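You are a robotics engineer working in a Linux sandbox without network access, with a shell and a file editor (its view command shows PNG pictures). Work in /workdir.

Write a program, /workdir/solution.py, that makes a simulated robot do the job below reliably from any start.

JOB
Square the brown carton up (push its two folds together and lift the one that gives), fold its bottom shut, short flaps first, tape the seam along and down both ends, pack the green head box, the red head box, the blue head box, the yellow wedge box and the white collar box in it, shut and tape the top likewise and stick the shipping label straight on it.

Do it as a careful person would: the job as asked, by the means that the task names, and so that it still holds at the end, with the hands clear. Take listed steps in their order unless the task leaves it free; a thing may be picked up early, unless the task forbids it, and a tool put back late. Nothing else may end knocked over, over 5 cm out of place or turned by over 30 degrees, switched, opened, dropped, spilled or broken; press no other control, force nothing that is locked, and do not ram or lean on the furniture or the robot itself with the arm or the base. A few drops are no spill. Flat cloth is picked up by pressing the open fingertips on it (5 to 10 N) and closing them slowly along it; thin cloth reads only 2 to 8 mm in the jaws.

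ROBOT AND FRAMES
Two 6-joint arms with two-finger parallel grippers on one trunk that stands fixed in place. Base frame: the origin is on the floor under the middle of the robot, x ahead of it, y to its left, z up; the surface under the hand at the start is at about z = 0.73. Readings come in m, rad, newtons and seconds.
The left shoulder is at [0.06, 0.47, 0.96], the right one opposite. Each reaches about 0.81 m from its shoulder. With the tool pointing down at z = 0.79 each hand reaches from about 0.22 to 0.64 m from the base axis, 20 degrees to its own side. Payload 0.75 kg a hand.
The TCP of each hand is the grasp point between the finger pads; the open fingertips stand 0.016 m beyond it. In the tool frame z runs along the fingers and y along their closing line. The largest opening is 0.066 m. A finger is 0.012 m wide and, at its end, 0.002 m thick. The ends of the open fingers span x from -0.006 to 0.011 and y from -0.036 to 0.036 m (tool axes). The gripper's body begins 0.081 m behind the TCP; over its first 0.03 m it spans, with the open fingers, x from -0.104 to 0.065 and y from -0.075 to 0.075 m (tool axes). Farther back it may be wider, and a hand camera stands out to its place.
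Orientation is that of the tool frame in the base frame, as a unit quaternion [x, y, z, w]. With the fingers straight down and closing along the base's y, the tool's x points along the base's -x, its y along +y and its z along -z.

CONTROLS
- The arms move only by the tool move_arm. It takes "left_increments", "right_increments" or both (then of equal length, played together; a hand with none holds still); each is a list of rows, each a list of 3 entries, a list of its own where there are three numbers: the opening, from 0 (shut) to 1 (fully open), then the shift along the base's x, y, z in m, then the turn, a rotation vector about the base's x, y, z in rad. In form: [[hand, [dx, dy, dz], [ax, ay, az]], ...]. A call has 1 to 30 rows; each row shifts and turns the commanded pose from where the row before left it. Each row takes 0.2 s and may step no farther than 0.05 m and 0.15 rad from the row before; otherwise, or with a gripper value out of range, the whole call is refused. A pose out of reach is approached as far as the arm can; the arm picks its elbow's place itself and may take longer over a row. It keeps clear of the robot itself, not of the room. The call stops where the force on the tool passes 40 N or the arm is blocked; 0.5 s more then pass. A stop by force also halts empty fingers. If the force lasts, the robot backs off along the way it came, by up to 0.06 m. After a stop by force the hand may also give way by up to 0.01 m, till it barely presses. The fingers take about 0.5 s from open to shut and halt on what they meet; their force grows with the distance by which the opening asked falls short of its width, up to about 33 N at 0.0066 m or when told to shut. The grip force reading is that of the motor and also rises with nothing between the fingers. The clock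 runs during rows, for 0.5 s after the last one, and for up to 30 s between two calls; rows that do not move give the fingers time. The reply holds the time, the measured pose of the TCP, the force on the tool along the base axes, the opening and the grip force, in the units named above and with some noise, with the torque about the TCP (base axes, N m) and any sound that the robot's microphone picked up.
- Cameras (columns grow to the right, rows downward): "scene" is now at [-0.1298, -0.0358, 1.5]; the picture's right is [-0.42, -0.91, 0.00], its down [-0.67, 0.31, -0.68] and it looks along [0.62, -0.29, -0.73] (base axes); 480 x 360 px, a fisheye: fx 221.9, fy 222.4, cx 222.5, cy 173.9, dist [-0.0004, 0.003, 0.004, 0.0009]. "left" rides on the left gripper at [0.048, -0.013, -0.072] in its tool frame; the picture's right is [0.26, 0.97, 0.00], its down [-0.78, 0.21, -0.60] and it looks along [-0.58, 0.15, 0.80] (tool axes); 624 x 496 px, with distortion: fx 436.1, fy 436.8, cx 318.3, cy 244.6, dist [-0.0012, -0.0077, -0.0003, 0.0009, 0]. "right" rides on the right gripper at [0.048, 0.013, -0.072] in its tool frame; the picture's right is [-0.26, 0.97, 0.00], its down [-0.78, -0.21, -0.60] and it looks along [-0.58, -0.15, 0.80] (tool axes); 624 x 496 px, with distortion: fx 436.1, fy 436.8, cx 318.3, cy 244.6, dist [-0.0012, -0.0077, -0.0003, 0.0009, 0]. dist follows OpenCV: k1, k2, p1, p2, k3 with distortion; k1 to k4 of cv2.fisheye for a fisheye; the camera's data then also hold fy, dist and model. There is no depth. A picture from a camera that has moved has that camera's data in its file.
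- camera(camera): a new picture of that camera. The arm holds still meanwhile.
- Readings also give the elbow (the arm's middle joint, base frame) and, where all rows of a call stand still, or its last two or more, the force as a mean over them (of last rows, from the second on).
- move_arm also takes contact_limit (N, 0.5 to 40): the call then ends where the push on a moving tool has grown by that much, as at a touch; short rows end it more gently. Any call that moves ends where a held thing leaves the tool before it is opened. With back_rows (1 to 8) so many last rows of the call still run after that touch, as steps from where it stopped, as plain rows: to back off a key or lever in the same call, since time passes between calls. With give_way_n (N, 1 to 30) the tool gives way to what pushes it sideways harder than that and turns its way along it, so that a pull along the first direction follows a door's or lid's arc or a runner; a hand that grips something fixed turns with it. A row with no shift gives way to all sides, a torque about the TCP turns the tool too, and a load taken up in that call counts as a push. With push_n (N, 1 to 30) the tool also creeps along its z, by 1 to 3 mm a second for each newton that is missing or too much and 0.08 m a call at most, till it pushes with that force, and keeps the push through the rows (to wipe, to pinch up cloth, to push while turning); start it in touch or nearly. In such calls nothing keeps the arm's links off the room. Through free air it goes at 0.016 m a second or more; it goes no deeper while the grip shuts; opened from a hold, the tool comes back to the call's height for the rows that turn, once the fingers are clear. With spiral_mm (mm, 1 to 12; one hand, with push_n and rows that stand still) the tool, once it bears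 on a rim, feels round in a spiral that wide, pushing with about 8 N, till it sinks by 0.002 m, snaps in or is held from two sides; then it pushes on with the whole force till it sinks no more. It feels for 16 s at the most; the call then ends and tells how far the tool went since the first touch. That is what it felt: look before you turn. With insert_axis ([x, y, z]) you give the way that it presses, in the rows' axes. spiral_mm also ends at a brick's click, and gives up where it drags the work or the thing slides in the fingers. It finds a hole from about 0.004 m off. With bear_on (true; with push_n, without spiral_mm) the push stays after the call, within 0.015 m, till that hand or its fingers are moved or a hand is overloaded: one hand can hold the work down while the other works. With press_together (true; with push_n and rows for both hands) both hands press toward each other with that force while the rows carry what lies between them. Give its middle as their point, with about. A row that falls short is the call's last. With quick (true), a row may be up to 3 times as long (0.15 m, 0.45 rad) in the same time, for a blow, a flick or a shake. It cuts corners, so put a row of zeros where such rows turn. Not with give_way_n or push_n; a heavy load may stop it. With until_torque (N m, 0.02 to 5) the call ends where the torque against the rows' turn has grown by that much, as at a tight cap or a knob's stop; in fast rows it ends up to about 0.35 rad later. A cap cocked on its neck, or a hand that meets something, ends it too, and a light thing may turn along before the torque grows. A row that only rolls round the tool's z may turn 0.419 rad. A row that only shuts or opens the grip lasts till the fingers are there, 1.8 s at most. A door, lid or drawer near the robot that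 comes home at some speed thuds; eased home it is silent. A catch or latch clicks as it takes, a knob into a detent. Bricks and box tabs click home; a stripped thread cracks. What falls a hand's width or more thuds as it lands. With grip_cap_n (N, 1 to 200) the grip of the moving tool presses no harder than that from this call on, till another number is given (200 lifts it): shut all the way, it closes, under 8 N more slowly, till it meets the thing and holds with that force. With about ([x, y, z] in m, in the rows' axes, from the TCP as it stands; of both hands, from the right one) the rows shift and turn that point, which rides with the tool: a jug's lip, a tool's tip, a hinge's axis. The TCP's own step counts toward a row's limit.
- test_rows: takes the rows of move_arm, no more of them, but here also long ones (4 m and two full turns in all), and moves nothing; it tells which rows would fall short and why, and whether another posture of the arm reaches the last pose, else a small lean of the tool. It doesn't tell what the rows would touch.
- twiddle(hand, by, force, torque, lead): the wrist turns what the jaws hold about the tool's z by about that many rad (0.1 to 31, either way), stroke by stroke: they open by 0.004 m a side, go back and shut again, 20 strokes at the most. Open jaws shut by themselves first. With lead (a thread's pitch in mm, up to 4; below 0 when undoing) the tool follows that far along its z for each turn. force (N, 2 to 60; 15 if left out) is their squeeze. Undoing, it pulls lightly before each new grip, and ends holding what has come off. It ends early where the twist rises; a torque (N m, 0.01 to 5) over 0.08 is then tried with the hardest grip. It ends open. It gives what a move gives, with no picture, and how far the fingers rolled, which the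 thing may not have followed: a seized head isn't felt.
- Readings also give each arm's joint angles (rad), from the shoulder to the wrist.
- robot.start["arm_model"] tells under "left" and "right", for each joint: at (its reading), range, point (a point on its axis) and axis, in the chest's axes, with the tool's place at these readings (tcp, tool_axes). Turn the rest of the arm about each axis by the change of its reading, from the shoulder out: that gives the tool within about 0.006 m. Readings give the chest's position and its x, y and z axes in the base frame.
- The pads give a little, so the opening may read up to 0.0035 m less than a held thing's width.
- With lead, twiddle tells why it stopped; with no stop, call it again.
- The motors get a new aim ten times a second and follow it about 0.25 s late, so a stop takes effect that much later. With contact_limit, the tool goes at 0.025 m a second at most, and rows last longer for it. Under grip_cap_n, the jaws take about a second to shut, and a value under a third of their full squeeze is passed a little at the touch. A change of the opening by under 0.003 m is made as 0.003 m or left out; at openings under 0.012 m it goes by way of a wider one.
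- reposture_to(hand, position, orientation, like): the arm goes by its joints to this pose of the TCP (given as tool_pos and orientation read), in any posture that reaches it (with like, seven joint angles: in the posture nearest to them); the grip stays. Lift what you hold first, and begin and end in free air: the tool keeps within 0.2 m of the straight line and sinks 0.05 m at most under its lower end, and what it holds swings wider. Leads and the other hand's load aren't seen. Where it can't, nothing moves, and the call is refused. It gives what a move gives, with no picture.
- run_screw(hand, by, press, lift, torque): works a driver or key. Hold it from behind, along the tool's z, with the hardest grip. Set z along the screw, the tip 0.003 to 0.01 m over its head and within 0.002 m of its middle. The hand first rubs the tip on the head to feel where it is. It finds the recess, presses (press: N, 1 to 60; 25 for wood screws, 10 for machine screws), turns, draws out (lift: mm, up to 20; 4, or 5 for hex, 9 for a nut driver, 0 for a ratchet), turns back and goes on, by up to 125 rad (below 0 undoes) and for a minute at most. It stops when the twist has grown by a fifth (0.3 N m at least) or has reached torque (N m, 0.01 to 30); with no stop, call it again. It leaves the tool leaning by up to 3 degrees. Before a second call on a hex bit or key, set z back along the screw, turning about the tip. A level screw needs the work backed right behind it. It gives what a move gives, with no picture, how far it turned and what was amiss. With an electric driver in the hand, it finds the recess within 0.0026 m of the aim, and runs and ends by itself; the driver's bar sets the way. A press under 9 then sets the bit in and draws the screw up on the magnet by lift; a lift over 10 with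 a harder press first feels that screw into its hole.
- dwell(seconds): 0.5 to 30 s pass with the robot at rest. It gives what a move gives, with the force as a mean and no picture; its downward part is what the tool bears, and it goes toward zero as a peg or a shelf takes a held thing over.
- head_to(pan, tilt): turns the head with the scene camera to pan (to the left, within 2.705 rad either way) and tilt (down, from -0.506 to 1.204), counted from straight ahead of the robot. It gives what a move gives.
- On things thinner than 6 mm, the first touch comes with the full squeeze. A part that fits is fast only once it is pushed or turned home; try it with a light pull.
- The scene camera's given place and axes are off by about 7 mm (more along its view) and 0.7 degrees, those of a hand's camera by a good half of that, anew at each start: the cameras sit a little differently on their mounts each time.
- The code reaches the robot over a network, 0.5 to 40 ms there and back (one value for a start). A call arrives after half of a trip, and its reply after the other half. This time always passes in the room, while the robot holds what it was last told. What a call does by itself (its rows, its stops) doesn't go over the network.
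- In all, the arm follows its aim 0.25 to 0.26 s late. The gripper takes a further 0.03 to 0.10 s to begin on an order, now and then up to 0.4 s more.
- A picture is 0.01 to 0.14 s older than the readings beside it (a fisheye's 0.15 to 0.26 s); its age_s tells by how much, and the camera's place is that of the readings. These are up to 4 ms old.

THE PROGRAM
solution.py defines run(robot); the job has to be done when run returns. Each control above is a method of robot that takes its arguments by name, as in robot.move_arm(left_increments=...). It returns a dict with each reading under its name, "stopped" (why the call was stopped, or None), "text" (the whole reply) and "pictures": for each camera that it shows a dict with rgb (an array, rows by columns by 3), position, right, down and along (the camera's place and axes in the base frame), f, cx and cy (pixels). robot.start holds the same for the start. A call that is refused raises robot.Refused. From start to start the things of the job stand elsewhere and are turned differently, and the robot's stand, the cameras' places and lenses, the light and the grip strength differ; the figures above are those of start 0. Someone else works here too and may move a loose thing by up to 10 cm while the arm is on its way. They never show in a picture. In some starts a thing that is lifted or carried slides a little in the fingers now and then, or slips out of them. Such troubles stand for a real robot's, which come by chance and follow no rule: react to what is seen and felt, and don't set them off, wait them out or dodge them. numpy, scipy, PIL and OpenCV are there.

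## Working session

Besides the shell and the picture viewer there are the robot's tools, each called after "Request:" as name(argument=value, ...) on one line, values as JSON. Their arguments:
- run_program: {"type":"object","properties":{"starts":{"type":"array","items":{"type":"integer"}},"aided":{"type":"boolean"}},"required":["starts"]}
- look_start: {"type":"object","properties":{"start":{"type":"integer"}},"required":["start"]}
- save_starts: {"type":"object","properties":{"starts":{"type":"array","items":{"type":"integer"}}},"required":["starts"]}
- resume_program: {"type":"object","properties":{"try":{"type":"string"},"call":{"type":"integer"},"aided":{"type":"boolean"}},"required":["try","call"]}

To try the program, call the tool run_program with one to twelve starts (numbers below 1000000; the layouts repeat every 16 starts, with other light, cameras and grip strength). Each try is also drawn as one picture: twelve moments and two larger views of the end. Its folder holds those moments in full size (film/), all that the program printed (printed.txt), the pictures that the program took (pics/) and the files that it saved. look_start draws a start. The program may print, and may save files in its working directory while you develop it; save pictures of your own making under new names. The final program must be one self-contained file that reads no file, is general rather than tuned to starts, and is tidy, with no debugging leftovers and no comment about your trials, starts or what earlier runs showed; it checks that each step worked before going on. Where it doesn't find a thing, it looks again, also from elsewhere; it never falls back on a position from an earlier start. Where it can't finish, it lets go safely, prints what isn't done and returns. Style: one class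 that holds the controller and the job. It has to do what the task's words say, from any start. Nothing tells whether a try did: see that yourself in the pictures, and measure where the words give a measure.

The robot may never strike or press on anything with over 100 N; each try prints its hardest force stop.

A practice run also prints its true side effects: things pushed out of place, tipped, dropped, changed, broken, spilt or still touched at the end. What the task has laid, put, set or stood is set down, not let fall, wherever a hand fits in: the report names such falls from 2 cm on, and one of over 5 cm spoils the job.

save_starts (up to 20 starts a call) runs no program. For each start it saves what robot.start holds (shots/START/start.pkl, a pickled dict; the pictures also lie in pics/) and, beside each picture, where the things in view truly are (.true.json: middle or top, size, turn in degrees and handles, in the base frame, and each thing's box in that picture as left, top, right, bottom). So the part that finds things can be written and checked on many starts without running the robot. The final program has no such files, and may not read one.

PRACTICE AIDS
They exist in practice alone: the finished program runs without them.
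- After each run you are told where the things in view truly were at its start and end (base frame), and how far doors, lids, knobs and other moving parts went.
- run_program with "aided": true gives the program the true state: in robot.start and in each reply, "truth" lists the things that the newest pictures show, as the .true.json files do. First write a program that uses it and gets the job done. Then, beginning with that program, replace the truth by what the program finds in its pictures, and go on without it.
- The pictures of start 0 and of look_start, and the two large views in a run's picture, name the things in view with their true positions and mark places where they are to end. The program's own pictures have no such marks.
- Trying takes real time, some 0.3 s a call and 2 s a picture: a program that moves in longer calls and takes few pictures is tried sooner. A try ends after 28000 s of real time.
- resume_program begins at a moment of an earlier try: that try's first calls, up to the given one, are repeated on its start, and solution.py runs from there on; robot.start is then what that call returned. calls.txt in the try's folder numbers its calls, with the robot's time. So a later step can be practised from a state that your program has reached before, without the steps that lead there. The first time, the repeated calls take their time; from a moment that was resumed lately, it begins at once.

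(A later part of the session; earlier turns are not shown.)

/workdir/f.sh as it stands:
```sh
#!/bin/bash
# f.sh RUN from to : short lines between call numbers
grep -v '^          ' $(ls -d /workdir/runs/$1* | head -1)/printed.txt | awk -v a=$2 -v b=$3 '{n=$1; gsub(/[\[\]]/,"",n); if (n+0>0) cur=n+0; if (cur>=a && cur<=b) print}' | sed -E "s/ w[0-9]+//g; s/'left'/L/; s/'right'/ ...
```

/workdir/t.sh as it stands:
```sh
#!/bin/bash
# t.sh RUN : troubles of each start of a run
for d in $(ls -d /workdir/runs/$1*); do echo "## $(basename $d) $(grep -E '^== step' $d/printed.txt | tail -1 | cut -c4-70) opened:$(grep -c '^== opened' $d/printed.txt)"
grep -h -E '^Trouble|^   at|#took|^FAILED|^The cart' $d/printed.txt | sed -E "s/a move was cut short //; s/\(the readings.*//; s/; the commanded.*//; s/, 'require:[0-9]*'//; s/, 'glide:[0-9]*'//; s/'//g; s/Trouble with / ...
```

Request:
run_program(starts=[32,33,34,36,37,40,42,43,44,47], aided=true)

```text
start 32: the program ran to its end; ended at 491 s after 264 calls; force stops 1, the hardest at 40 N; side effects: none; picture: runs/097_start32/film.png
truly, at the start (base frame, m): brown carton middle [0.355, -0.14, 0.732], turned -90.0 degrees; green head box middle [0.464, 0.138, 0.745], turned -101.0 degrees; brown carton inside top [0.313, -0.14, 0.808], turned -90.0 degrees; red head box middle [0.269, 0.167, 0.746], turned -108.0 degrees; blue head box middle [0.437, 0.229, 0.747], turned -171.0 degrees; yellow wedge box middle [0.625, 0.069, 0.745], turned 177.0 degrees; white collar box middle [0.55, 0.196, 0.744], turned 10.0 degrees; shipping label middle [0.585, -0.045, 0.805], turned -90.0 degrees; brown carton back top flap middle [0.441, -0.29, 0.741], turned to 0.0 degrees (shut 90.0, open 0.0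); brown carton back wall middle [0.355, -0.29, 0.741], turned to 178.0 degrees (shut 90.0, open 0.0); brown carton front top flap middle [0.441, -0.14, 0.732], turned to 0.0 degrees (shut 90.0, open 0.0); brown carton left top flap middle [0.437, -0.105, 0.738], turned to 0.0 degrees (shut 90.0, open 0.0); brown carton left wall middle [0.355, -0.105, 0.738], turned to 2.0 degrees (shut 90.0, open 0.0); brown carton back bottom flap middle [0.269, -0.29, 0.741], turned to 0.0 degrees (shut 90.0, open 0.0); brown carton front bottom flap middle [0.269, -0.14, 0.732], turned to 0.0 degrees (shut 90.0, open 0.0); brown carton left bottom flap middle [0.273, -0.105, 0.738], turned to 0.0 degrees (shut 90.0, open 0.0)
truly, at the end (base frame, m): brown carton middle [0.341, -0.256, 0.732], turned -170.0 degrees; brown carton inside top [0.333, -0.214, 0.808], turned -170.0 degrees; red tape gun middle [0.409, -0.551, 0.759], turned 10.0 degrees; brown carton back top flap middle [0.356, -0.341, 0.884], turned to 1.6 degrees (shut 90.0, open 0.0)
truly, parts that move: brown carton back top flap turns from 90 (shut) to 0 (open) degrees: 0 at the start, -1.1 to 1.9 on the way, 1.6 at the end; brown carton back wall turns from 90 (shut) to 0 (open) degrees: 178 at the start, 45 to 178 on the way, 90 at the end; brown carton front top flap turns from 90 (shut) to 0 (open) degrees: 0 at the start, 0 to 14 on the way, 1.3 at the end; brown carton left top flap turns from 90 (shut) to 0 (open) degrees: 0 at the start, 0 to 1.2 on the way, 1.2 at the end; brown carton left wall turns from 90 (shut) to 0 (open) degrees: 2 at the start, 2 to 135.1 on the way, 90 at the end; brown carton back bottom flap turns from 90 (shut) to 0 (open) degrees: 0 at the start, 0 to 21.5 on the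 way, 6.6 at the end; brown carton front bottom flap turns from 90 (shut) to 0 (open) degrees: 0 at the start, -9.9 to 0.6 on the way, 0.4 at the end; brown carton left bottom flap turns from 90 (shut) to 0 (open) degrees: 0 at the start, -2.6 to 4.2 on the way, -0.6 at the end
                                                                                                                                                                                                                                                                                                                                                                                                                                                                                                                                                                                                                                                                                                                                                                                                                                                                                                                                                                                                                                                                                                                                                                                                                                                                                                                                                                                                                                                                                                                                                                                                                                                                                                                                                                                                                                                                                                                                                                                                                                                                                                                                                                                                         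                                                                                                                                                                                                                                                                                                                                                                                         .

start 33: the program ran to its end; ended at 614 s after 334 calls; force stops 2, the hardest at 42 N; side effects: none; picture: runs/097_start33/film.png
truly, at the start (base frame, m): brown carton middle [0.399, -0.112, 0.732], turned -81.0 degrees; green head box middle [0.565, 0.11, 0.745], turned -137.0 degrees; brown carton inside top [0.357, -0.118, 0.808], turned -81.0 degrees; red head box middle [0.257, 0.096, 0.746], turned 177.0 degrees; blue head box middle [0.283, 0.256, 0.747], turned -116.0 degrees; yellow wedge box middle [0.432, 0.091, 0.745], turned -81.0 degrees; white collar box middle [0.49, 0.265, 0.744], turned -105.0 degrees; shipping label middle [0.575, -0.041, 0.805], turned -110.0 degrees; brown carton left wall middle [0.393, -0.077, 0.738], turned to 2.0 degrees (shut 90.0, open 0.0); brown carton back wall middle [0.423, -0.26, 0.741], turned to 178.0 degrees (shut 90.0, open 0.0); brown carton front bottom flap middle [0.314, -0.125, 0.732], turned to 0.0 degrees (shut 90.0, open 0.0); brown carton left bottom flap middle [0.312, -0.09, 0.738], turned to 0.0 degrees (shut 90.0, open 0.0); brown carton back bottom flap middle [0.338, -0.273, 0.741], turned to 0.0 degrees (shut 90.0, open 0.0); brown carton front top flap middle [0.484, -0.098, 0.732], turned to 0.0 degrees (shut 90.0, open 0.0); brown carton left top flap middle [0.475, -0.064, 0.738], turned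 to 0.0 degrees (shut 90.0, open 0.0); brown carton back top flap middle [0.508, -0.246, 0.741], turned to 0.0 degrees (shut 90.0, open 0.0)
truly, at the end (base frame, m): brown carton middle [0.274, 0.067, 0.854], turned -151.0 degrees; green head box middle [0.553, 0.11, 0.745], turned 151.0 degrees; red head box middle [0.4, 0.185, 0.746], turned 180.0 degrees; blue head box middle [0.283, 0.256, 0.747], turned -116.0 degrees; yellow wedge box middle [0.401, 0.286, 0.745], turned -90.0 degrees; white collar box middle [0.49, 0.265, 0.744], turned -105.0 degrees; shipping label middle [0.575, -0.041, 0.805], turned -110.0 degrees; red tape gun middle [0.395, -0.509, 0.759], turned 2.0 degrees
truly, parts that move: brown carton left wall turns from 90 (shut) to 0 (open) degrees: 2 at the start, 2 to 135.1 on the way, 88.9 at the end; brown carton back wall turns from 90 (shut) to 0 (open) degrees: 178 at the start, 45 to 178 on the way, 91.1 at the end; brown carton front bottom flap turns from 90 (shut) to 0 (open) degrees: 0 at the start, -4.5 to 90.3 on the way, 52.7 at the end; brown carton left bottom flap turns from 90 (shut) to 0 (open) degrees: 0 at the start, 0 to 140.1 on the way, 87.9 at the end; brown carton back bottom flap turns from 90 (shut) to 0 (open) degrees: 0 at the start, -2.3 to 90.3 on the way, 52.7 at the end; brown carton front top flap turns from 90 (shut) to 0 (open) degrees: 0 at the start, -1.5 to 5.5 on the way, 1.3 at the end; brown carton left top flap turns from 90 (shut) to 0 (open) degrees: 0 at the start, 0 to 0 on the way, -0 at the end; brown carton back top flap turns from 90 (shut) to 0 (open) degrees: 0 at the start, -2.1 to 11 on the way, -0.2 at the end
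                                                                                                                                                                                                                                                                                                                                                                                                                                                                                                                                                                                                                                                                                                                                                                                                                                                                                                                                                                                                                                                                                                                                                                                                                                                                                                                                                                                                                                                                                                                                                                                                                                                                                                                                                                                                                                                                                                                                                                                                                                                                                                                                                                                                                                                                                                                                                                                                                                                                                                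                                                                                                  .

start 34: the program ran to its end; ended at 778 s after 448 calls; force stops 0; side effects: none; picture: runs/097_start34/film.png
truly, at the start (base frame, m): brown carton middle [0.359, -0.201, 0.732], turned -106.0 degrees; green head box middle [0.277, -0.02, 0.745], turned -10.0 degrees; brown carton inside top [0.318, -0.19, 0.808], turned -106.0 degrees; red head box middle [0.249, 0.096, 0.746], turned 74.0 degrees; blue head box middle [0.425, 0.232, 0.747], turned 42.0 degrees; yellow wedge box middle [0.349, 0.128, 0.745], turned 24.0 degrees; white collar box middle [0.393, 0.036, 0.744], turned -47.0 degrees; shipping label middle [0.579, -0.057, 0.805], turned -120.0 degrees; brown carton front top flap middle [0.442, -0.224, 0.732], turned to 0.0 degrees (shut 90.0, open 0.0); brown carton left wall middle [0.368, -0.167, 0.738], turned to 2.0 degrees (shut 90.0, open 0.0); brown carton left top flap middle [0.448, -0.19, 0.738], turned to 0.0 degrees (shut 90.0, open 0.0); brown carton back wall middle [0.318, -0.345, 0.741], turned to 178.0 degrees (shut 90.0, open 0.0); brown carton back top flap middle [0.401, -0.369, 0.741], turned to 0.0 degrees (shut 90.0, open 0.0); brown carton left bottom flap middle [0.289, -0.145, 0.738], turned to 0.0 degrees (shut 90.0, open 0.0); brown carton front bottom flap middle [0.276, -0.178, 0.732], turned to 0.0 degrees (shut 90.0, open 0.0); brown carton back bottom flap middle [0.235, -0.322, 0.741], turned to 0.0 degrees (shut 90.0, open 0.0)
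truly, at the end (base frame, m): brown carton middle [0.347, -0.078, 0.854], turned -93.0 degrees; brown carton inside top [0.423, -0.082, 0.896], turned -93.0 degrees; shipping label middle [0.579, -0.057, 0.805], turned -120.0 degrees; red tape gun middle [0.42, -0.61, 0.759], turned 22.0 degrees
truly, parts that move: brown carton front top flap turns from 90 (shut) to 0 (open) degrees: 0 at the start, -4 to 2.4 on the way, 0.1 at the end; brown carton left wall turns from 90 (shut) to 0 (open) degrees: 2 at the start, 2 to 135 on the way, 88.2 at the end; brown carton left top flap turns from 90 (shut) to 0 (open) degrees: 0 at the start, 0 to 0 on the way, 0 at the end; brown carton back wall turns from 90 (shut) to 0 (open) degrees: 178 at the start, 45 to 178 on the way, 91.8 at the end; brown carton back top flap turns from 90 (shut) to 0 (open) degrees: 0 at the start, -0.6 to 4 on the way, 1.6 at the end; brown carton left bottom flap turns from 90 (shut) to 0 (open) degrees: 0 at the start, 0 to 158.2 on the way, 95.8 at the end; brown carton front bottom flap turns from 90 (shut) to 0 (open) degrees: 0 at the start, -7 to 90.5 on the way, 53.4 at the end; brown carton back bottom flap turns from 90 (shut) to 0 (open) degrees: 0 at the start, -2.5 to 90.8 on the way, 53.6 at the end
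                                                                                                                                                                                                                                                                                                                                                                                                                                                                                                                                                                                                                                                                                                                                                                                                                                                                                                                                                                                                                                                                                                                                                                                                                                                                                                                                                                                                                                                                                                                                                                                                                                                                                                                                                                                                                                                                                                                                                                                                                                                                                                                                                                                                                                                                                                                                                                                                                                                                                                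                                                                                                  .

start 36: the program ran to its end; ended at 557 s after 316 calls; force stops 3, the hardest at 45 N; side effects: none; picture: runs/097_start36/film.png
truly, at the start (base frame, m): green head box middle [0.53, 0.081, 0.745], turned -59.0 degrees; brown carton inside top [0.361, -0.27, 0.808], turned -117.0 degrees; red head box middle [0.414, 0.121, 0.746], turned -84.0 degrees; blue head box middle [0.274, -0.026, 0.747], turned 46.0 degrees; yellow wedge box middle [0.453, -0.068, 0.745], turned 75.0 degrees; white collar box middle [0.429, 0.236, 0.744], turned 114.0 degrees; shipping label middle [0.58, -0.177, 0.805], turned -99.0 degrees; brown carton back top flap middle [0.407, -0.462, 0.741], turned to 0.0 degrees (shut 90.0, open 0.0); brown carton front top flap middle [0.475, -0.328, 0.732], turned to 0.0 degrees (shut 90.0, open 0.0); brown carton left top flap middle [0.488, -0.295, 0.738], turned to 0.0 degrees (shut 90.0, open 0.0); brown carton back wall middle [0.33, -0.422, 0.741], turned to 178.0 degrees (shut 90.0, open 0.0); brown carton left wall middle [0.414, -0.258, 0.738], turned to 2.0 degrees (shut 90.0, open 0.0); brown carton back bottom flap middle [0.253, -0.383, 0.741], turned to 0.0 degrees (shut 90.0, open 0.0); brown carton front bottom flap middle [0.321, -0.25, 0.732], turned to 0.0 degrees (shut 90.0, open 0.0); brown carton left bottom flap middle [0.341, -0.22, 0.738], turned to 0.0 degrees (shut 90.0, open 0.0); label feeder middle [0.606, -0.181, 0.767], turned -99.0 degrees
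truly, at the end (base frame, m): brown carton middle [0.261, 0.04, 0.854], turned -123.0 degrees; green head box middle [0.53, 0.081, 0.745], turned -59.0 degrees; shipping label middle [0.58, -0.177, 0.805], turned -99.0 degrees; red tape gun middle [0.441, -0.658, 0.759], turned 22.0 degrees
truly, parts that move: brown carton back top flap turns from 90 (shut) to 0 (open) degrees: 0 at the start, -1.1 to 6 on the way, 0 at the end; brown carton front top flap turns from 90 (shut) to 0 (open) degrees: 0 at the start, -4.1 to 4.1 on the way, 1.1 at the end; brown carton left top flap turns from 90 (shut) to 0 (open) degrees: 0 at the start, 0 to 0 on the way, 0 at the end; brown carton back wall turns from 90 (shut) to 0 (open) degrees: 178 at the start, 45 to 178 on the way, 92.6 at the end; brown carton left wall turns from 90 (shut) to 0 (open) degrees: 2 at the start, 2 to 135.1 on the way, 87.4 at the end; brown carton back bottom flap turns from 90 (shut) to 0 (open) degrees: 0 at the start, -0.1 to 90.5 on the way, 52.3 at the end; brown carton front bottom flap turns from 90 (shut) to 0 (open) degrees: 0 at the start, -4.1 to 90.5 on the way, 46.9 at the end; brown carton left bottom flap turns from 90 (shut) to 0 (open) degrees: 0 at the start, 0 to 159.4 on the way, 94.5 at the end
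                                                                                                                                                                                                                                                                                                                                                                                                                                                                                                                                                                                                                                                                                                                                                                                                                                                                                                                                                                                                                                                                                                                                                                                                                                                                                                                                                                                                                                                                                                                                                                                                                                                                                                                                                                                                                                                                                                                                                                                                                                                                                                                                                                                                                                                                                                                                                                                                                                                                                                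                                                                                                  .

start 37: the program ran to its end; ended at 304 s after 171 calls; force stops 5, the hardest at 41 N; side effects: none; picture: runs/097_start37/film.png
truly, at the start (base frame, m): green head box middle [0.533, 0.155, 0.745], turned -99.0 degrees; brown carton inside top [0.286, -0.221, 0.808], turned -66.0 degrees; red head box middle [0.471, 0.058, 0.746], turned -1.0 degrees; blue head box middle [0.446, 0.26, 0.747], turned -57.0 degrees; yellow wedge box middle [0.342, 0.164, 0.745], turned 123.0 degrees; white collar box middle [0.334, 0.063, 0.744], turned 112.0 degrees; shipping label middle [0.587, -0.112, 0.805], turned -70.0 degrees; brown carton left wall middle [0.31, -0.171, 0.738], turned to 2.0 degrees (shut 90.0, open 0.0); brown carton back wall middle [0.386, -0.34, 0.741], turned to 178.0 degrees (shut 90.0, open 0.0); brown carton left bottom flap middle [0.235, -0.205, 0.738], turned to 0.0 degrees (shut 90.0, open 0.0); brown carton back bottom flap middle [0.307, -0.376, 0.741], turned to 0.0 degrees (shut 90.0, open 0.0); brown carton front top flap middle [0.404, -0.168, 0.732], turned to 0.0 degrees (shut 90.0, open 0.0); brown carton left top flap middle [0.386, -0.138, 0.738], turned to 0.0 degrees (shut 90.0, open 0.0); brown carton back top flap middle [0.465, -0.305, 0.741], turned to 0.0 degrees (shut 90.0, open 0.0); label feeder middle [0.612, -0.103, 0.767], turned -70.0 degrees
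truly, at the end (base frame, m): green head box middle [0.533, 0.155, 0.745], turned -99.0 degrees; brown carton inside top [0.297, -0.124, 0.808], turned -85.0 degrees; red head box middle [0.578, 0.262, 0.746], turned 1.0 degrees; blue head box middle [0.446, 0.26, 0.747], turned -57.0 degrees; yellow wedge box middle [0.405, 0.183, 0.745], turned 120.0 degrees; white collar box middle [0.303, 0.233, 0.744], turned -180.0 degrees; shipping label middle [0.587, -0.112, 0.805], turned -70.0 degrees; red tape gun middle [0.485, -0.607, 0.759], turned 17.0 degrees
truly, parts that move: brown carton left wall turns from 90 (shut) to 0 (open) degrees: 2 at the start, 2 to 85.7 on the way, 27.9 at the end; brown carton back wall turns from 90 (shut) to 0 (open) degrees: 178 at the start, 94.3 to 178 on the way, 152.1 at the end; brown carton left bottom flap turns from 90 (shut) to 0 (open) degrees: 0 at the start, 0 to 0.4 on the way, 0.4 at the end; brown carton back bottom flap turns from 90 (shut) to 0 (open) degrees: 0 at the start, 0 to 0 on the way, 0 at the end; brown carton front top flap turns from 90 (shut) to 0 (open) degrees: 0 at the start, 0 to 0.4 on the way, 0.4 at the end; brown carton left top flap turns from 90 (shut) to 0 (open) degrees: 0 at the start, 0 to 0.4 on the way, 0.2 at the end; brown carton back top flap turns from 90 (shut) to 0 (open) degrees: 0 at the start, 0 to 0 on the way, 0 at the end; brown carton front bottom flap turns from 90 (shut) to 0 (open) degrees: 0 at the start, 0 to 0.3 on the way, 0.3 at the end
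                                                                                                                                                                                                                                                                                                                                                                                                                                                                                                                                                                                                                                                                                                                                                                                                                                                                                                                                                                                                                                                                                                                                                                                                                                                                                                                                                                                                                                                                                                                                                                                                                                                                                                                                                                                                                                                                                                                                                                                                                                                                                                                                                                                                                                                                                                                                                                                                                                                                                                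                                                                                                  .

start 40: the program ran to its end; ended at 573 s after 335 calls; force stops 1, the hardest at 42 N; side effects: none; picture: runs/097_start40/film.png
truly, at the start (base frame, m): brown carton middle [0.402, -0.188, 0.732], turned -89.0 degrees; green head box middle [0.259, -0.036, 0.745], turned -161.0 degrees; brown carton inside top [0.36, -0.188, 0.808], turned -89.0 degrees; red head box middle [0.386, 0.083, 0.746], turned 122.0 degrees; blue head box middle [0.439, -0.013, 0.747], turned -169.0 degrees; yellow wedge box middle [0.369, 0.233, 0.745], turned 162.0 degrees; white collar box middle [0.525, 0.169, 0.744], turned -179.0 degrees; shipping label middle [0.553, -0.187, 0.805], turned -88.0 degrees; brown carton left wall middle [0.402, -0.152, 0.738], turned to 2.0 degrees (shut 90.0, open 0.0); brown carton left bottom flap middle [0.319, -0.153, 0.738], turned to 0.0 degrees (shut 90.0, open 0.0); brown carton front bottom flap middle [0.316, -0.189, 0.732], turned to 0.0 degrees (shut 90.0, open 0.0); brown carton back wall middle [0.404, -0.337, 0.741], turned to 178.0 degrees (shut 90.0, open 0.0); brown carton left top flap middle [0.484, -0.151, 0.738], turned to 0.0 degrees (shut 90.0, open 0.0); brown carton front top flap middle [0.489, -0.186, 0.732], turned to 0.0 degrees (shut 90.0, open 0.0); brown carton back bottom flap middle [0.318, -0.338, 0.741], turned to 0.0 degrees (shut 90.0, open 0.0); brown carton back top flap middle [0.491, -0.336, 0.741], turned to 0.0 degrees (shut 90.0, open 0.0)
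truly, at the end (base frame, m): brown carton middle [0.207, -0.214, 0.854], turned -106.0 degrees; shipping label middle [0.553, -0.187, 0.805], turned -88.0 degrees; red tape gun middle [0.419, -0.609, 0.759], turned 20.0 degrees
truly, parts that move: brown carton left wall turns from 90 (shut) to 0 (open) degrees: 2 at the start, 2 to 135.1 on the way, 87.6 at the end; brown carton left bottom flap turns from 90 (shut) to 0 (open) degrees: 0 at the start, -1.8 to 4.6 on the way, 1.5 at the end; brown carton front bottom flap turns from 90 (shut) to 0 (open) degrees: 0 at the start, -7.9 to 0.9 on the way, 0.8 at the end; brown carton back wall turns from 90 (shut) to 0 (open) degrees: 178 at the start, 45 to 178 on the way, 92.4 at the end; brown carton left top flap turns from 90 (shut) to 0 (open) degrees: 0 at the start, 0 to 0 on the way, 0 at the end; brown carton front top flap turns from 90 (shut) to 0 (open) degrees: 0 at the start, -0.1 to 13.2 on the way, -0.1 at the end; brown carton back bottom flap turns from 90 (shut) to 0 (open) degrees: 0 at the start, -1 to 22.7 on the way, 8.9 at the end; brown carton back top flap turns from 90 (shut) to 0 (open) degrees: 0 at the start, -1.5 to 1.2 on the way, 1.2 at the end
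                                                                                                                                                                                                                                                                                                                                                                                                                                                                                                                                                                                                                                                                                                                                                                                                                                                                                                                                                                                                                                                                                                                                                                                                                                                                                                                                                                                                                                                                                                                                                                                                                                                                                                                                                                                                                                                                                                                                                                                                                                                                                                                                                                                                                                                                                                                                                                                                                                                                                                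                                                                                                  .

start 42: the program ran to its end; ended at 392 s after 229 calls; force stops 1, the hardest at 41 N; side effects: none; picture: runs/097_start42/film.png
truly, at the start (base frame, m): brown carton middle [0.394, -0.142, 0.732], turned -110.0 degrees; green head box middle [0.35, 0.132, 0.745], turned 152.0 degrees; brown carton inside top [0.355, -0.127, 0.808], turned -110.0 degrees; red head box middle [0.233, 0.079, 0.746], turned 100.0 degrees; blue head box middle [0.433, 0.043, 0.747], turned -9.0 degrees; yellow wedge box middle [0.398, 0.31, 0.745], turned -114.0 degrees; white collar box middle [0.583, 0.162, 0.744], turned -91.0 degrees; shipping label middle [0.571, -0.014, 0.805], turned -126.0 degrees; brown carton left wall middle [0.406, -0.108, 0.738], turned to 2.0 degrees (shut 90.0, open 0.0); brown carton back wall middle [0.344, -0.283, 0.741], turned to 178.0 degrees (shut 90.0, open 0.0); brown carton front bottom flap middle [0.313, -0.113, 0.732], turned to 0.0 degrees (shut 90.0, open 0.0); brown carton left bottom flap middle [0.329, -0.081, 0.738], turned to 0.0 degrees (shut 90.0, open 0.0); brown carton front top flap middle [0.476, -0.171, 0.732], turned to 0.0 degrees (shut 90.0, open 0.0); brown carton left top flap middle [0.484, -0.136, 0.738], turned to 0.0 degrees (shut 90.0, open 0.0); brown carton back bottom flap middle [0.263, -0.254, 0.741], turned to 0.0 degrees (shut 90.0, open 0.0); brown carton back top flap middle [0.425, -0.312, 0.741], turned to 0.0 degrees (shut 90.0, open 0.0)
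truly, at the end (base frame, m): brown carton middle [0.292, -0.369, 0.848], turned 178.0 degrees; green head box middle [0.4, 0.207, 0.745], turned -180.0 degrees; brown carton inside top [0.291, -0.43, 0.911], turned 178.0 degrees; red head box middle [0.28, 0.255, 0.746], turned 90.0 degrees; blue head box middle [0.48, 0.109, 0.747], turned -59.0 degrees; yellow wedge box middle [0.398, 0.31, 0.745], turned -114.0 degrees; white collar box middle [0.582, 0.154, 0.744], turned -61.0 degrees; shipping label middle [0.571, -0.014, 0.805], turned -126.0 degrees; brown carton back bottom flap middle [0.289, -0.486, 0.975], turned to 5.9 degrees (shut 90.0, open 0.0); brown carton back wall middle [0.288, -0.516, 0.894], turned to 90.3 degrees (shut 90.0, open 0.0); brown carton back top flap middle [0.287, -0.542, 0.812], turned to -0.9 degrees (shut 90.0, open 0.0); brown carton right bottom flap middle [0.213, -0.422, 0.928], turned to 65.5 degrees (shut 90.0, open 0.0); brown carton right wall middle [0.178, -0.44, 0.871], turned to 89.7 degrees (shut 90.0, open 0.0); brown carton right top flap middle [0.178, -0.464, 0.793], turned to 1.0 degrees (shut 90.0, open 0.0); brown carton left bottom flap middle [0.403, -0.421, 0.95], turned to -1.2 degrees (shut 90.0, open 0.0); brown carton left wall middle [0.402, -0.446, 0.871], turned to 89.7 degrees (shut 90.0, open 0.0)
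truly, parts that move: brown carton left wall turns from 90 (shut) to 0 (open) degrees: 2 at the start, 2 to 135.1 on the way, 89.7 at the end; brown carton back wall turns from 90 (shut) to 0 (open) degrees: 178 at the start, 45 to 178 on the way, 90.3 at the end; brown carton front bottom flap turns from 90 (shut) to 0 (open) degrees: 0 at the start, -10.4 to 0.7 on the way, -0.5 at the end; brown carton left bottom flap turns from 90 (shut) to 0 (open) degrees: 0 at the start, -1.4 to 6.6 on the way, -1.2 at the end; brown carton front top flap turns from 90 (shut) to 0 (open) degrees: 0 at the start, 0 to 13.6 on the way, 0.4 at the end; brown carton left top flap turns from 90 (shut) to 0 (open) degrees: 0 at the start, 0 to 0 on the way, 0 at the end; brown carton back bottom flap turns from 90 (shut) to 0 (open) degrees: 0 at the start, -0.1 to 21.9 on the way, 5.9 at the end; brown carton back top flap turns from 90 (shut) to 0 (open) degrees: 0 at the start, -0.9 to 0.8 on the way, -0.9 at the end
                                                                                                                                                                                                                                                                                                                                                                                                                                                                                                                                                                                                                                                                                                                                                                                                                                                                                                                                                                                                                                                                                                                                                                                                                                                                                                                                                                                                                                 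                                                                                                                                                                                                                                                                                                                                                                                                                                                                                                                                                                                                                                                                                                                                                                                                                                                                                                                                                                                                                                                                                                                                                                 .

start 43: the program ran to its end; ended at 519 s after 279 calls; force stops 0; side effects: none; picture: runs/097_start43/film.png
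truly, at the start (base frame, m): brown carton middle [0.355, -0.19, 0.732], turned -90.0 degrees; green head box middle [0.271, 0.143, 0.745], turned 64.0 degrees; brown carton inside top [0.313, -0.19, 0.808], turned -90.0 degrees; red head box middle [0.396, 0.239, 0.746], turned -152.0 degrees; blue head box middle [0.495, 0.184, 0.747], turned -109.0 degrees; yellow wedge box middle [0.372, 0.081, 0.745], turned 104.0 degrees; white collar box middle [0.49, 0.09, 0.744], turned 6.0 degrees; shipping label middle [0.585, -0.095, 0.805], turned -90.0 degrees; brown carton back top flap middle [0.441, -0.34, 0.741], turned to 0.0 degrees (shut 90.0, open 0.0); brown carton back wall middle [0.355, -0.34, 0.741], turned to 178.0 degrees (shut 90.0, open 0.0); brown carton front top flap middle [0.441, -0.19, 0.732], turned to 0.0 degrees (shut 90.0, open 0.0); brown carton left top flap middle [0.437, -0.155, 0.738], turned to 0.0 degrees (shut 90.0, open 0.0); brown carton left wall middle [0.355, -0.155, 0.738], turned to 2.0 degrees (shut 90.0, open 0.0); brown carton back bottom flap middle [0.269, -0.34, 0.741], turned to 0.0 degrees (shut 90.0, open 0.0); brown carton front bottom flap middle [0.269, -0.19, 0.732], turned to 0.0 degrees (shut 90.0, open 0.0); brown carton left bottom flap middle [0.273, -0.155, 0.738], turned to 0.0 degrees (shut 90.0, open 0.0)
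truly, at the end (base frame, m): brown carton middle [0.231, -0.247, 0.854], turned -79.0 degrees; brown carton inside top [0.306, -0.233, 0.896], turned -79.0 degrees; shipping label middle [0.585, -0.095, 0.805], turned -90.0 degrees; red tape gun middle [0.433, -0.639, 0.759], turned 0.0 degrees; brown carton right wall middle [0.327, -0.342, 0.854], turned to 90.9 degrees (shut 90.0, open 0.0)
truly, parts that move: brown carton back top flap turns from 90 (shut) to 0 (open) degrees: 0 at the start, 0 to 6.5 on the way, 2 at the end; brown carton back wall turns from 90 (shut) to 0 (open) degrees: 178 at the start, 45 to 178 on the way, 89.1 at the end; brown carton front top flap turns from 90 (shut) to 0 (open) degrees: 0 at the start, -0.7 to 2.3 on the way, -0.7 at the end; brown carton left top flap turns from 90 (shut) to 0 (open) degrees: 0 at the start, 0 to 0 on the way, 0 at the end; brown carton left wall turns from 90 (shut) to 0 (open) degrees: 2 at the start, 2 to 135.1 on the way, 90.9 at the end; brown carton back bottom flap turns from 90 (shut) to 0 (open) degrees: 0 at the start, 0 to 90.7 on the way, 90.7 at the end; brown carton front bottom flap turns from 90 (shut) to 0 (open) degrees: 0 at the start, -7.7 to 90.8 on the way, 90.6 at the end; brown carton left bottom flap turns from 90 (shut) to 0 (open) degrees: 0 at the start, 0 to 158.3 on the way, 98.6 at the end
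                                                                                                                                                                                                                                                                                                                                                                                                                                                                                                                                                                                                                                                                                                                                                                                                                                                                                                                                                                                                                                                                                                                                                                                                                                                                                                                                                                                                                                                                                                                                                                                                                                                                                                                                                                                                                                                                                                                                                                                                                                                                                                                                                                                                                                                                                                                                                                                                                                                                                                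                                                                                                  .

start 44: the program ran to its end; ended at 689 s after 389 calls; force stops 0; side effects: none; picture: runs/097_start44/film.png
truly, at the start (base frame, m): brown carton middle [0.355, -0.14, 0.732], turned -90.0 degrees; green head box middle [0.278, 0.0, 0.745], turned -12.0 degrees; brown carton inside top [0.313, -0.14, 0.808], turned -90.0 degrees; red head box middle [0.368, 0.174, 0.746], turned 99.0 degrees; blue head box middle [0.568, 0.139, 0.747], turned 100.0 degrees; yellow wedge box middle [0.274, 0.204, 0.745], turned 20.0 degrees; white collar box middle [0.412, 0.286, 0.744], turned 45.0 degrees; shipping label middle [0.585, -0.045, 0.805], turned -90.0 degrees; brown carton left wall middle [0.355, -0.105, 0.738], turned to 2.0 degrees (shut 90.0, open 0.0); brown carton left bottom flap middle [0.273, -0.105, 0.738], turned to 0.0 degrees (shut 90.0, open 0.0); brown carton front bottom flap middle [0.269, -0.14, 0.732], turned to 0.0 degrees (shut 90.0, open 0.0); brown carton left top flap middle [0.437, -0.105, 0.738], turned to 0.0 degrees (shut 90.0, open 0.0); brown carton front top flap middle [0.441, -0.14, 0.732], turned to 0.0 degrees (shut 90.0, open 0.0); brown carton back wall middle [0.355, -0.29, 0.741], turned to 178.0 degrees (shut 90.0, open 0.0); brown carton back bottom flap middle [0.269, -0.29, 0.741], turned to 0.0 degrees (shut 90.0, open 0.0); brown carton back top flap middle [0.441, -0.29, 0.741], turned to 0.0 degrees (shut 90.0, open 0.0)
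truly, at the end (base frame, m): brown carton middle [0.281, -0.059, 0.854], turned -99.0 degrees; brown carton inside top [0.356, -0.072, 0.896], turned -99.0 degrees; shipping label middle [0.585, -0.045, 0.805], turned -90.0 degrees; red tape gun middle [0.409, -0.551, 0.759], turned 10.0 degrees
truly, parts that move: brown carton left wall turns from 90 (shut) to 0 (open) degrees: 2 at the start, 2 to 135.1 on the way, 87.4 at the end; brown carton left bottom flap turns from 90 (shut) to 0 (open) degrees: 0 at the start, 0 to 147.1 on the way, 89.3 at the end; brown carton front bottom flap turns from 90 (shut) to 0 (open) degrees: 0 at the start, -5.2 to 90.3 on the way, 53.3 at the end; brown carton left top flap turns from 90 (shut) to 0 (open) degrees: 0 at the start, 0 to 0 on the way, 0 at the end; brown carton front top flap turns from 90 (shut) to 0 (open) degrees: 0 at the start, -1 to 2 on the way, 0.7 at the end; brown carton back wall turns from 90 (shut) to 0 (open) degrees: 178 at the start, 45 to 178 on the way, 92.6 at the end; brown carton back bottom flap turns from 90 (shut) to 0 (open) degrees: 0 at the start, -2.2 to 90.3 on the way, 53.2 at the end; brown carton back top flap turns from 90 (shut) to 0 (open) degrees: 0 at the start, -1.1 to 11.1 on the way, 2 at the end
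                                                                                                                                                                                                                                                                                                                                                                                                                                                                                                                                                                                                                                                                                                                                                                                                                                                                                                                                                                                                                                                                                                                                                                                                                                                                                                                                                                                                                                                                                                                                                                                                                                                                                                                                                                                                                                                                                                                                                                                                                                                                                                                                                                                                                                                                                                                                                                                                                                                                                                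                                                                                                  .

start 47: the program ran to its end; ended at 615 s after 359 calls; force stops 2, the hardest at 40 N; side effects: none; picture: runs/097_start47/film.png
truly, at the start (base frame, m): brown carton middle [0.336, -0.105, 0.732], turned -92.0 degrees; green head box middle [0.388, 0.061, 0.745], turned -172.0 degrees; brown carton inside top [0.294, -0.103, 0.808], turned -92.0 degrees; red head box middle [0.276, 0.172, 0.746], turned 170.0 degrees; blue head box middle [0.382, 0.269, 0.747], turned -6.0 degrees; yellow wedge box middle [0.412, 0.146, 0.745], turned 132.0 degrees; white collar box middle [0.524, -0.172, 0.744], turned 42.0 degrees; shipping label middle [0.618, 0.073, 0.805], turned -64.0 degrees; brown carton back wall middle [0.33, -0.254, 0.741], turned to 178.0 degrees (shut 90.0, open 0.0); brown carton back top flap middle [0.417, -0.257, 0.741], turned to 0.0 degrees (shut 90.0, open 0.0); brown carton front top flap middle [0.422, -0.108, 0.732], turned to 0.0 degrees (shut 90.0, open 0.0); brown carton left wall middle [0.337, -0.069, 0.738], turned to 2.0 degrees (shut 90.0, open 0.0); brown carton left top flap middle [0.42, -0.072, 0.738], turned to 0.0 degrees (shut 90.0, open 0.0); brown carton back bottom flap middle [0.244, -0.251, 0.741], turned to 0.0 degrees (shut 90.0, open 0.0); brown carton left bottom flap middle [0.255, -0.066, 0.738], turned to 0.0 degrees (shut 90.0, open 0.0); red tape gun middle [0.414, -0.507, 0.759], turned 9.0 degrees
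truly, at the end (base frame, m): brown carton middle [0.18, -0.101, 0.854], turned -92.0 degrees; brown carton inside top [0.256, -0.104, 0.896], turned -92.0 degrees; white collar box middle [0.532, -0.182, 0.744], turned 61.0 degrees; red tape gun middle [0.414, -0.507, 0.759], turned 9.0 degrees
truly, parts that move: brown carton back wall turns from 90 (shut) to 0 (open) degrees: 178 at the start, 45 to 178 on the way, 92.2 at the end; brown carton back top flap turns from 90 (shut) to 0 (open) degrees: 0 at the start, -1.1 to 4 on the way, 0.8 at the end; brown carton front top flap turns from 90 (shut) to 0 (open) degrees: 0 at the start, -1.4 to 3.5 on the way, 1.1 at the end; brown carton left wall turns from 90 (shut) to 0 (open) degrees: 2 at the start, 2 to 135.1 on the way, 87.8 at the end; brown carton left top flap turns from 90 (shut) to 0 (open) degrees: 0 at the start, 0 to 0 on the way, 0 at the end; brown carton back bottom flap turns from 90 (shut) to 0 (open) degrees: 0 at the start, -1.2 to 90.5 on the way, 53.4 at the end; brown carton left bottom flap turns from 90 (shut) to 0 (open) degrees: 0 at the start, 0 to 158.1 on the way, 95.3 at the end; brown carton front bottom flap turns from 90 (shut) to 0 (open) degrees: 0 at the start, -5.8 to 90.5 on the way, 53.3 at the end
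                                                                                                                                                                                                                                                                                                                                                                                                                                                                                                                                                                                                                                                                                                                                                                                                                                                                                                                                                                                                                                                                                                                                                                                                                                                                                                                                                                                                                                                                                                                                                                                                                                                                                                                                                                                                                                                                                                                                                                                                                                                                                                                                                                                                                                                                                                                                                                                                                                                                                                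                                                                                                  .
```

```bash
cd /workdir && N=5 W=200 ./t.sh 097
```

```text
## 097_start32 step 3 standing it on its top @129 t=231.8 real=374 opened:2
! folding the bottom shut: (stopped in row 1 (right hand): force at 40 N at 166 [shut_flaps:1587,fold_long_flap:1578,bend:1526,settle:776]
! folding the bottom shut: (left hand SHORT) at 189 [shut_flaps:1584,fold_short_flaps:1568,fold:1557,bend:1523]
! folding the bottom shut: (left hand SHORT) at 209 [shut_flaps:1584,fold_short_flaps:1568,fold:1557,bend:1523]
! folding the bottom shut: (left hand SHORT) at 229 [shut_flaps:1584,fold_short_flaps:1568,fold:1557,bend:1523]
! folding the bottom shut: (left hand SHORT) at 251 [shut_flaps:1584,fold_short_flaps:1568,fold:1557,bend:1523]
## 097_start33 step 4 folding the bottom shut @299 t=532.9 real=859 opened:2
! folding the bottom shut: the long flaps do not stay folded at 198 [shut_flaps:1599]
! folding the bottom shut: (stopped in row 1 (right hand): force at 42 N at 214 [shut_flaps:1584,fold_short_flaps:1565,fold:1557,bend:1526,settle:776]
! folding the bottom shut: (stopped in row 1 (right hand): force at 40 N at 233 [shut_flaps:1584,fold_short_flaps:1565,fold:1557,bend:1526,settle:776]
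! folding the bottom shut: (stopped in row 3 (left hand): the arm was blocked at 261 [shut_flaps:1584,fold_short_flaps:1568,fold:1557,bend:1523]
! taping the bottom: the right hand was stopped on its way (right hand SHORT) at 303 [tape_bottom:1974,carry:1422,go:840,send:860]
## 097_start34 step 3 standing it on its top @207 t=349.8 real=557 opened:2
! laying the things out: (stopped in row 3 (left hand): the held thing left the tool at 50 [lay_out:1948,clear_work_area:1230,free_up:1224,<genexpr>:1224,set_aside:1215,pick:1151]
! laying the things out: (stopped in row 3 (left hand): the held thing left the tool at 93 [lay_out:1948,clear_work_area:1230,free_up:1224,<genexpr>:1224,set_aside:1215,pick:1151]
! laying the things out: the left hand was stopped on its way (stopped in row 11 (left hand): the held thing left the tool at 111 [lay_out:1948,clear_work_area:1230,free_up:1224,<genexpr>:1224,set_asi
! folding the bottom shut: the long flaps do not stay folded at 269 [shut_flaps:1599]
! folding the bottom shut: the long flaps do not stay folded at 311 [shut_flaps:1599]
## 097_start36 step 3 standing it on its top @166 t=283.3 real=431 opened:2
! folding the bottom shut: the long flaps do not stay folded at 225 [shut_flaps:1599]
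! folding the bottom shut: (stopped in row 1 (right hand): force at 45 N at 241 [shut_flaps:1584,fold_short_flaps:1565,fold:1557,bend:1526,settle:776]
! folding the bottom shut: (stopped in row 1 (right hand): force at 43 N at 259 [shut_flaps:1584,fold_short_flaps:1565,fold:1557,bend:1526,settle:776]
! folding the bottom shut: (stopped in row 1 (right hand): force at 40 N at 278 [shut_flaps:1584,fold_short_flaps:1565,fold:1557,bend:1526,settle:776]
! folding the bottom shut: (stopped in row 1 (left hand): the arm was blocked at 304 [shut_flaps:1584,fold_short_flaps:1568,fold:1557,bend:1526,settle:776]
## 097_start37 step 1 laying the things out @92 t=173.7 real=279 opened:1
! squaring the carton: (stopped in row 4 (left hand): force at 40 N at 127 [square:1380,overbend:1351,set_backstop:1306]
! squaring the carton: (stopped in row 4 (left hand): force at 40 N at 138 [square:1380,overbend:1351,set_backstop:1306]
! squaring the carton: (stopped in row 3 (left hand): force at 40 N at 149 [square:1380,overbend:1357]
! squaring the carton: (stopped in row 4 (left hand): force at 40 N at 160 [square:1380,overbend:1351,set_backstop:1306]
! squaring the carton: (stopped in row 4 (left hand): force at 41 N at 168 [square:1380,overbend:1351,set_backstop:1306]
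## 097_start40 step 3 standing it on its top @191 t=311.4 real=509 opened:2
! folding the bottom shut: (stopped in row 1 (right hand): force at 42 N at 231 [shut_flaps:1587,fold_long_flap:1578,bend:1526,settle:776]
! folding the bottom shut: (left hand SHORT) at 255 [shut_flaps:1584,fold_short_flaps:1568,fold:1557,bend:1523]
! folding the bottom shut: (left hand SHORT) at 276 [shut_flaps:1584,fold_short_flaps:1568,fold:1557,bend:1523]
! folding the bottom shut: (left hand SHORT) at 300 [shut_flaps:1584,fold_short_flaps:1568,fold:1557,bend:1523]
! folding the bottom shut: (left hand SHORT) at 322 [shut_flaps:1584,fold_short_flaps:1568,fold:1557,bend:1523]
## 097_start42 step 3 standing it on its top @179 t=300.2 real=477 opened:2
! folding the bottom shut: (stopped in row 1 (right hand): force at 41 N at 215 [shut_flaps:1587,fold_long_flap:1578,bend:1526,settle:776]
! folding the bottom shut: the left hand cannot reach [ 0.2 -0.45 1. ] at 226 [take_stock:2037,inspect_carton:1017,go:821]
! folding the bottom shut: the left hand cannot reach [ 0.17 -0.46 1. ] at 227 [take_stock:2037,inspect_carton:1017,go:821]
! folding the bottom shut: the left hand cannot reach [ 0.13 -0.48 1. ] at 228 [take_stock:2037,inspect_carton:1017,go:821]
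! folding the bottom shut: the left hand cannot reach [ 0.11 -0.48 1. ] at 229 [take_stock:2037,inspect_carton:1017,go:821]
## 097_start43 step 5 taping the bottom @272 t=497.2 real=810 opened:2
#took [1,1,1,1,1,1] [1,1,1] 0
## 097_start44 step 3 standing it on its top @157 t=277.2 real=442 opened:2
! folding the bottom shut: the long flaps do not stay folded at 214 [shut_flaps:1599]
! folding the bottom shut: the long flaps do not stay folded at 255 [shut_flaps:1599]
! folding the bottom shut: the long flaps do not stay folded at 296 [shut_flaps:1599]
! folding the bottom shut: the long flaps do not stay folded at 339 [shut_flaps:1599]
! folding the bottom shut: the long flaps do not stay folded at 378 [shut_flaps:1599]
## 097_start47 step 3 standing it on its top @159 t=269.1 real=436 opened:2
! folding the bottom shut: the long flaps do not stay folded at 220 [shut_flaps:1599]
! folding the bottom shut: (stopped in row 3 (left hand): force at 40 N at 251 [shut_flaps:1593,fold_long_flap:1579,bend:1523]
! folding the bottom shut: the long flaps do not stay folded at 291 [shut_flaps:1599]
! folding the bottom shut: (stopped in row 3 (right hand): force at 40 N at 308 [shut_flaps:1584,fold_short_flaps:1565,fold:1557,bend:1523]
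! folding the bottom shut: the long flaps do not stay folded at 348 [shut_flaps:1599]
```

```bash
cd /workdir && W=190 ./f.sh 097_start32 118 170; echo; W=190 ./f.sh 097_start44 155 222 | tail -32
```

```text
119 see 0.95 true(350 -107 808 h91 c88 t0) b[0 -0 ? 0] est c92 [0 0 0 0]
== opened @119 t=212.1 real=344
== step 2 squaring the carton @119 t=212.1 real=344
#ways {L(0, 0, 1), R(0, 0, 1)} [0.1, 0.1]
125 squeezed L(343 1 809) e(-2 -2 1) F(-4 15 3) R(349 -225 808) e(0 0 -1) F(-2 -12 2) | true(353 -111 808 h91 c83 t0) b[0 -0 ? 0] est c92 [0 0 0 0]
126 down L(317 37 858) e(2 -1 8) F(-3 17 8) R(349 -187 858) e(3 2 8) F(-3 -17 12) | true(332 -75 854 h99 c84 t0) b[0 -0 1 0] est c92 [0 0 0 0]
129 see 0.90 true(331 -75 854 h99 c84 t0) b[0 -0 1 0] est c92 [0 0 -0 0]
== step 3 standing it on its top @129 t=231.8 real=374
136 {R45} L(289 40 882) e(1 -1 0) F(-3 13 1) R(327 -168 920) e(3 -2 -1) F(3 -11 2) | true(332 -70 854 h99 c90 t0) b[0 42 1 0] est c92 [0 0 -0 0]
139 {R100} L(289 39 883) e(1 -2 1) F(-1 3 -0) R(318 -150 896) e(-4 4 1) F(2 2 4) | true(330 -70 854 h99 c91 t0) b[0 98 1 0] est c92 [0 0 -0 0]
140 {R-20} L(285 51 879) e(-2 -1 -3) F(2 -4 -1) R(328 -190 929) e(-2 7 3) F(3 3 -0) | true(326 -86 854 h102 c89 t0) b[0 54 1 0] est c92 [0 0 -0 0]
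141 {L-20} L(285 51 921) e(-1 0 -4) F(0 -0 -2) R(330 -187 899) e(-0 12 16) F(-0 -1 15) | true(329 -86 854 h103 c89 t0) b[0 102 1 0] est c92 [0 0 -0 0]
142 {L45} L(292 20 920) e(-0 1 -1) F(-2 5 1) R(323 -169 894) e(-5 18 11) F(-1 -1 4) | true(328 -90 854 h102 c87 t0) b[0 102 1 3] est c92 [0 0 -0 0]
145 {L100} L(295 7 892) e(1 -0 -4) F(2 -2 -1) R(326 -176 891) e(-2 12 9) F(-2 -1 5) | true(331 -105 857 h103 c87 t2) b[0 105 1 4] est c92 [0 0 -0 0]
146 {R100} L(293 5 893) e(-1 -2 -3) F(2 -2 -1) R(319 -154 893) e(-3 -0 -3) F(-2 -2 1) | true(329 -110 854 h102 c88 t0) b[0 97 1 3] est c92 [0 0 -0 0]
147 {L115, R115} L(295 11 885) e(2 3 -3) F(-2 5 0) R(320 -159 884) e(-2 -3 -4) F(-2 -2 1) | true(330 -113 854 h102 c88 t0) b[0 105 1 2] est c92 [0 0 -0 0]
148 {L128, R128} L(297 15 884) e(3 4 2) F(-2 6 3) R(322 -163 880) e(-0 -5 -2) F(-4 -1 3) | true(331 -118 854 h102 c87 t0) b[0 108 -1 2] est c92 [0 0 -0 0]
149 {L140, R140} L(296 17 884) e(4 2 7) F(2 -3 13) R(323 -167 874) e(0 -5 -3) F(-1 3 3) | true(331 -118 854 h102 c87 t0) b[0 114 -1 2] est c92 [0 0 -0 0]
150 {L150, R150} L(296 22 884) e(4 3 10) F(3 -5 9) R(325 -174 868) e(1 -8 -6) F(1 5 2) | true(331 -118 854 h102 c87 t0) b[0 122 -1 -3] est c92 [0 0 -0 0]
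153 {L80, R80} L(286 2 898) e(-7 -6 -8) F(2 -4 -0) R(316 -144 907) e(-7 11 1) F(4 3 -0) | true(327 -117 854 h103 c87 t0) b[0 75 -1 -1] est c92 [0 0 -0 0]
155 see 0.92 true(326 -117 854 h103 c88 t0) b[0 67 -1 -1] est c90 [0 92 -0 92]
161 {R20} L(245 -123 882) e(-2 -1 -0) F(-7 -2 1) R(397 -74 947) e(3 -3 1) F(10 1 5) | true(329 -121 857 h92 c95 t2) b[19 68 -6 -1] est c90 [0 92 -0 92]
164 {R52} L(230 -124 878) e(-17 -3 -4) F(-11 2 0) R(380 -111 936) e(7 -2 4) F(14 3 14) | true(310 -150 853 h83 c96 t0) b[21 68 -10 -1] est c90 [0 92 -0 92]
 [166] stoppedstopped in row 1 (right hand)the force on the tool passed its limit at 40 N (the readings are from after the
Trouble with folding the bottom shuta move was cut short (stopped in row 1 (right hand)the force on the tool passed its limit at 40 N (the readings are from after the stop); the commanded po
 at 166 ['shut_flaps:1587', 'fold_long_flap:1578', 'bend:1526', 'settle:776', 'glide:765', 'require:575']

163 {R45} L(287 36 884) e(0 -2 2) F(-4 12 1) R(325 -171 919) e(0 -3 -2) F(3 -10 3) | true(326 -76 854 h98 c91 t0) b[0 42 1 0] est c93 [0 0 -0 0]
166 {R100} L(288 36 885) e(1 -2 3) F(-1 3 2) R(319 -153 896) e(-4 3 1) F(0 1 3) | true(326 -75 854 h98 c92 t0) b[0 99 1 0] est c93 [0 0 -0 0]
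167 {R-20} L(285 49 882) e(1 -1 0) F(1 -4 -2) R(326 -192 928) e(-4 7 3) F(4 2 -2) | true(324 -85 854 h99 c89 t0) b[0 54 1 0] est c93 [0 0 -0 0]
168 {L-20} L(286 48 925) e(2 0 -0) F(-0 -0 -2) R(334 -191 902) e(2 10 19) F(-1 -4 20) | true(331 -83 854 h99 c89 t0) b[0 55 1 0] est c93 [0 0 -0 0]
169 {L45} L(293 19 922) e(3 3 1) F(-3 10 3) R(337 -182 901) e(7 7 18) F(-2 -14 16) | true(334 -74 854 h99 c86 t0) b[-2 55 -0 38] est c93 [0 0 -0 0]
172 {L100} L(298 5 904) e(5 1 8) F(-1 11 26) R(338 -182 901) e(9 7 19) F(-1 -7 17) | true(336 -74 853 h99 c87 t0) b[-2 57 -5 80] est c93 [0 0 -0 0]
175 {R100} L(291 3 888) e(-2 -1 -8) F(0 4 16) R(318 -153 896) e(-5 3 -0) F(-5 1 4) | true(328 -76 854 h98 c88 t0) b[-2 100 -1 112] est c93 [0 0 -0 0]
176 {L115, R115} L(293 7 880) e(1 1 -8) F(-1 3 14) R(323 -155 889) e(-0 2 1) F(-4 3 5) | true(331 -76 854 h98 c87 t0) b[-2 112 8 127] est c93 [0 0 -0 0]
177 {L128, R128} L(291 10 874) e(-1 1 -7) F(-2 4 15) R(324 -161 883) e(1 -1 2) F(-5 3 6) | true(331 -77 854 h99 c88 t0) b[-2 127 12 142] est c93 [0 0 -0 0]
178 {L140, R140} L(291 10 874) e(-0 -2 -3) F(5 -11 21) R(325 -162 882) e(0 2 5) F(-3 7 12) | true(331 -77 854 h99 c88 t0) b[? 131 12 144] est c93 [0 0 -0 0]
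179 {R150} L(291 10 874) e(-0 -2 -3) F(6 -12 19) R(325 -163 881) e(-0 5 7) F(-3 12 14) | true(331 -77 854 h99 c88 t0) b[? 135 13 144] est c93 [0 0 -0 0]
181 {L80, R80} L(282 5 883) e(-10 -1 -23) F(1 -4 -0) R(325 -159 902) e(2 -1 -4) F(4 4 -0) | true(331 -67 854 h98 c87 t0) b[-1 97 2 115] est c93 [0 0 -0 0]
183 see 0.95 true(329 -64 854 h97 c87 t0) b[-1 93 1 92] est c93 [0 92 -0 92]
188 {R20} L(246 -67 882) e(-1 -0 0) F(-5 -0 0) R(398 -20 945) e(4 -3 -0) F(9 4 3) | true(327 -68 857 h93 c88 t2) b[19 88 1 89] est c93 [0 92 -0 92]
191 {R52} L(239 -69 881) e(-8 -2 -1) F(-8 0 1) R(375 -60 929) e(3 -4 -4) F(9 -3 6) | true(317 -100 854 h85 c87 t0) b[50 89 1 89] est c93 [0 92 -0 92]
194 {R75} L(241 -68 880) e(-6 -1 -2) F(-3 -2 0) R(358 -54 916) e(-4 3 -2) F(5 -1 2) | true(320 -97 854 h87 c87 t0) b[81 90 1 89] est c93 [0 92 -0 92]
195 {R90} L(241 -66 880) e(-6 0 -2) F(-2 0 0) R(355 -54 910) e(-4 3 4) F(-0 -2 18) | true(320 -97 854 h87 c87 t0) b[90 90 1 90] est c93 [0 92 -0 92]
202 {L20} L(262 -106 946) e(-2 -1 0) F(-8 0 0) R(357 -54 911) e(-2 3 5) F(2 0 16) | true(321 -98 854 h87 c87 t0) b[90 90 25 90] est c93 [53 92 -0 92]
203 {L52} L(284 -70 934) e(-2 -3 2) F(-5 -5 5) R(359 -54 910) e(-0 4 4) F(2 1 16) | true(322 -96 854 h86 c87 t0) b[90 90 52 90] est c93 [53 92 -0 92]
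206 {L75} L(306 -59 915) e(9 6 -3) F(2 1 1) R(354 -53 911) e(-4 4 5) F(0 -1 19) | true(318 -96 854 h86 c87 t0) b[90 90 82 90] est c93 [53 92 -0 92]
207 {L90} L(305 -60 908) e(6 5 2) F(1 3 16) R(353 -53 910) e(-5 4 4) F(0 -1 20) | true(317 -96 854 h86 c87 t0) b[90 90 90 90] est c93 [53 92 -0 92]
209 {L45, R45} L(294 -69 936) e(11 4 -1) F(0 -0 -2) R(356 -41 931) e(-19 9 -6) F(4 1 0) | true(314 -94 854 h87 c92 t0) b[61 89 62 89] est c93 [53 92 53 92]
211 see 0.93 true(313 -94 854 h87 c92 t0) b[53 89 53 89] est c87 [53 92 53 92]
214 see 0.92 true(314 -94 854 h87 c92 t0) b[53 89 53 89] est c87 [52 92 52 92]
214 see 0.92 true(314 -94 854 h87 c92 t0) b[53 89 53 89] est c87 [52 92 52 92]
214 see 0.92 true(314 -94 854 h87 c92 t0) b[53 89 53 89] est c87 [53 92 53 92]
Trouble with folding the bottom shutthe long flaps do not stay folded
 at 214 ['shut_flaps:1599', 'require:575']
219 see 0.93 true(237 -16 854 h0 c90 t0) t[? ? ? ?] est c87 [53 92 53 92]
222 see 0.92 true(314 -94 854 h87 c92 t0) b[53 89 53 89] est c87 [51 92 54 92]
222 see 0.92 true(314 -94 854 h87 c92 t0) b[53 89 53 89] est c87 [51 92 55 92]
222 see 0.92 true(314 -94 854 h87 c92 t0) b[53 89 53 89] est c87 [53 92 53 92]
```

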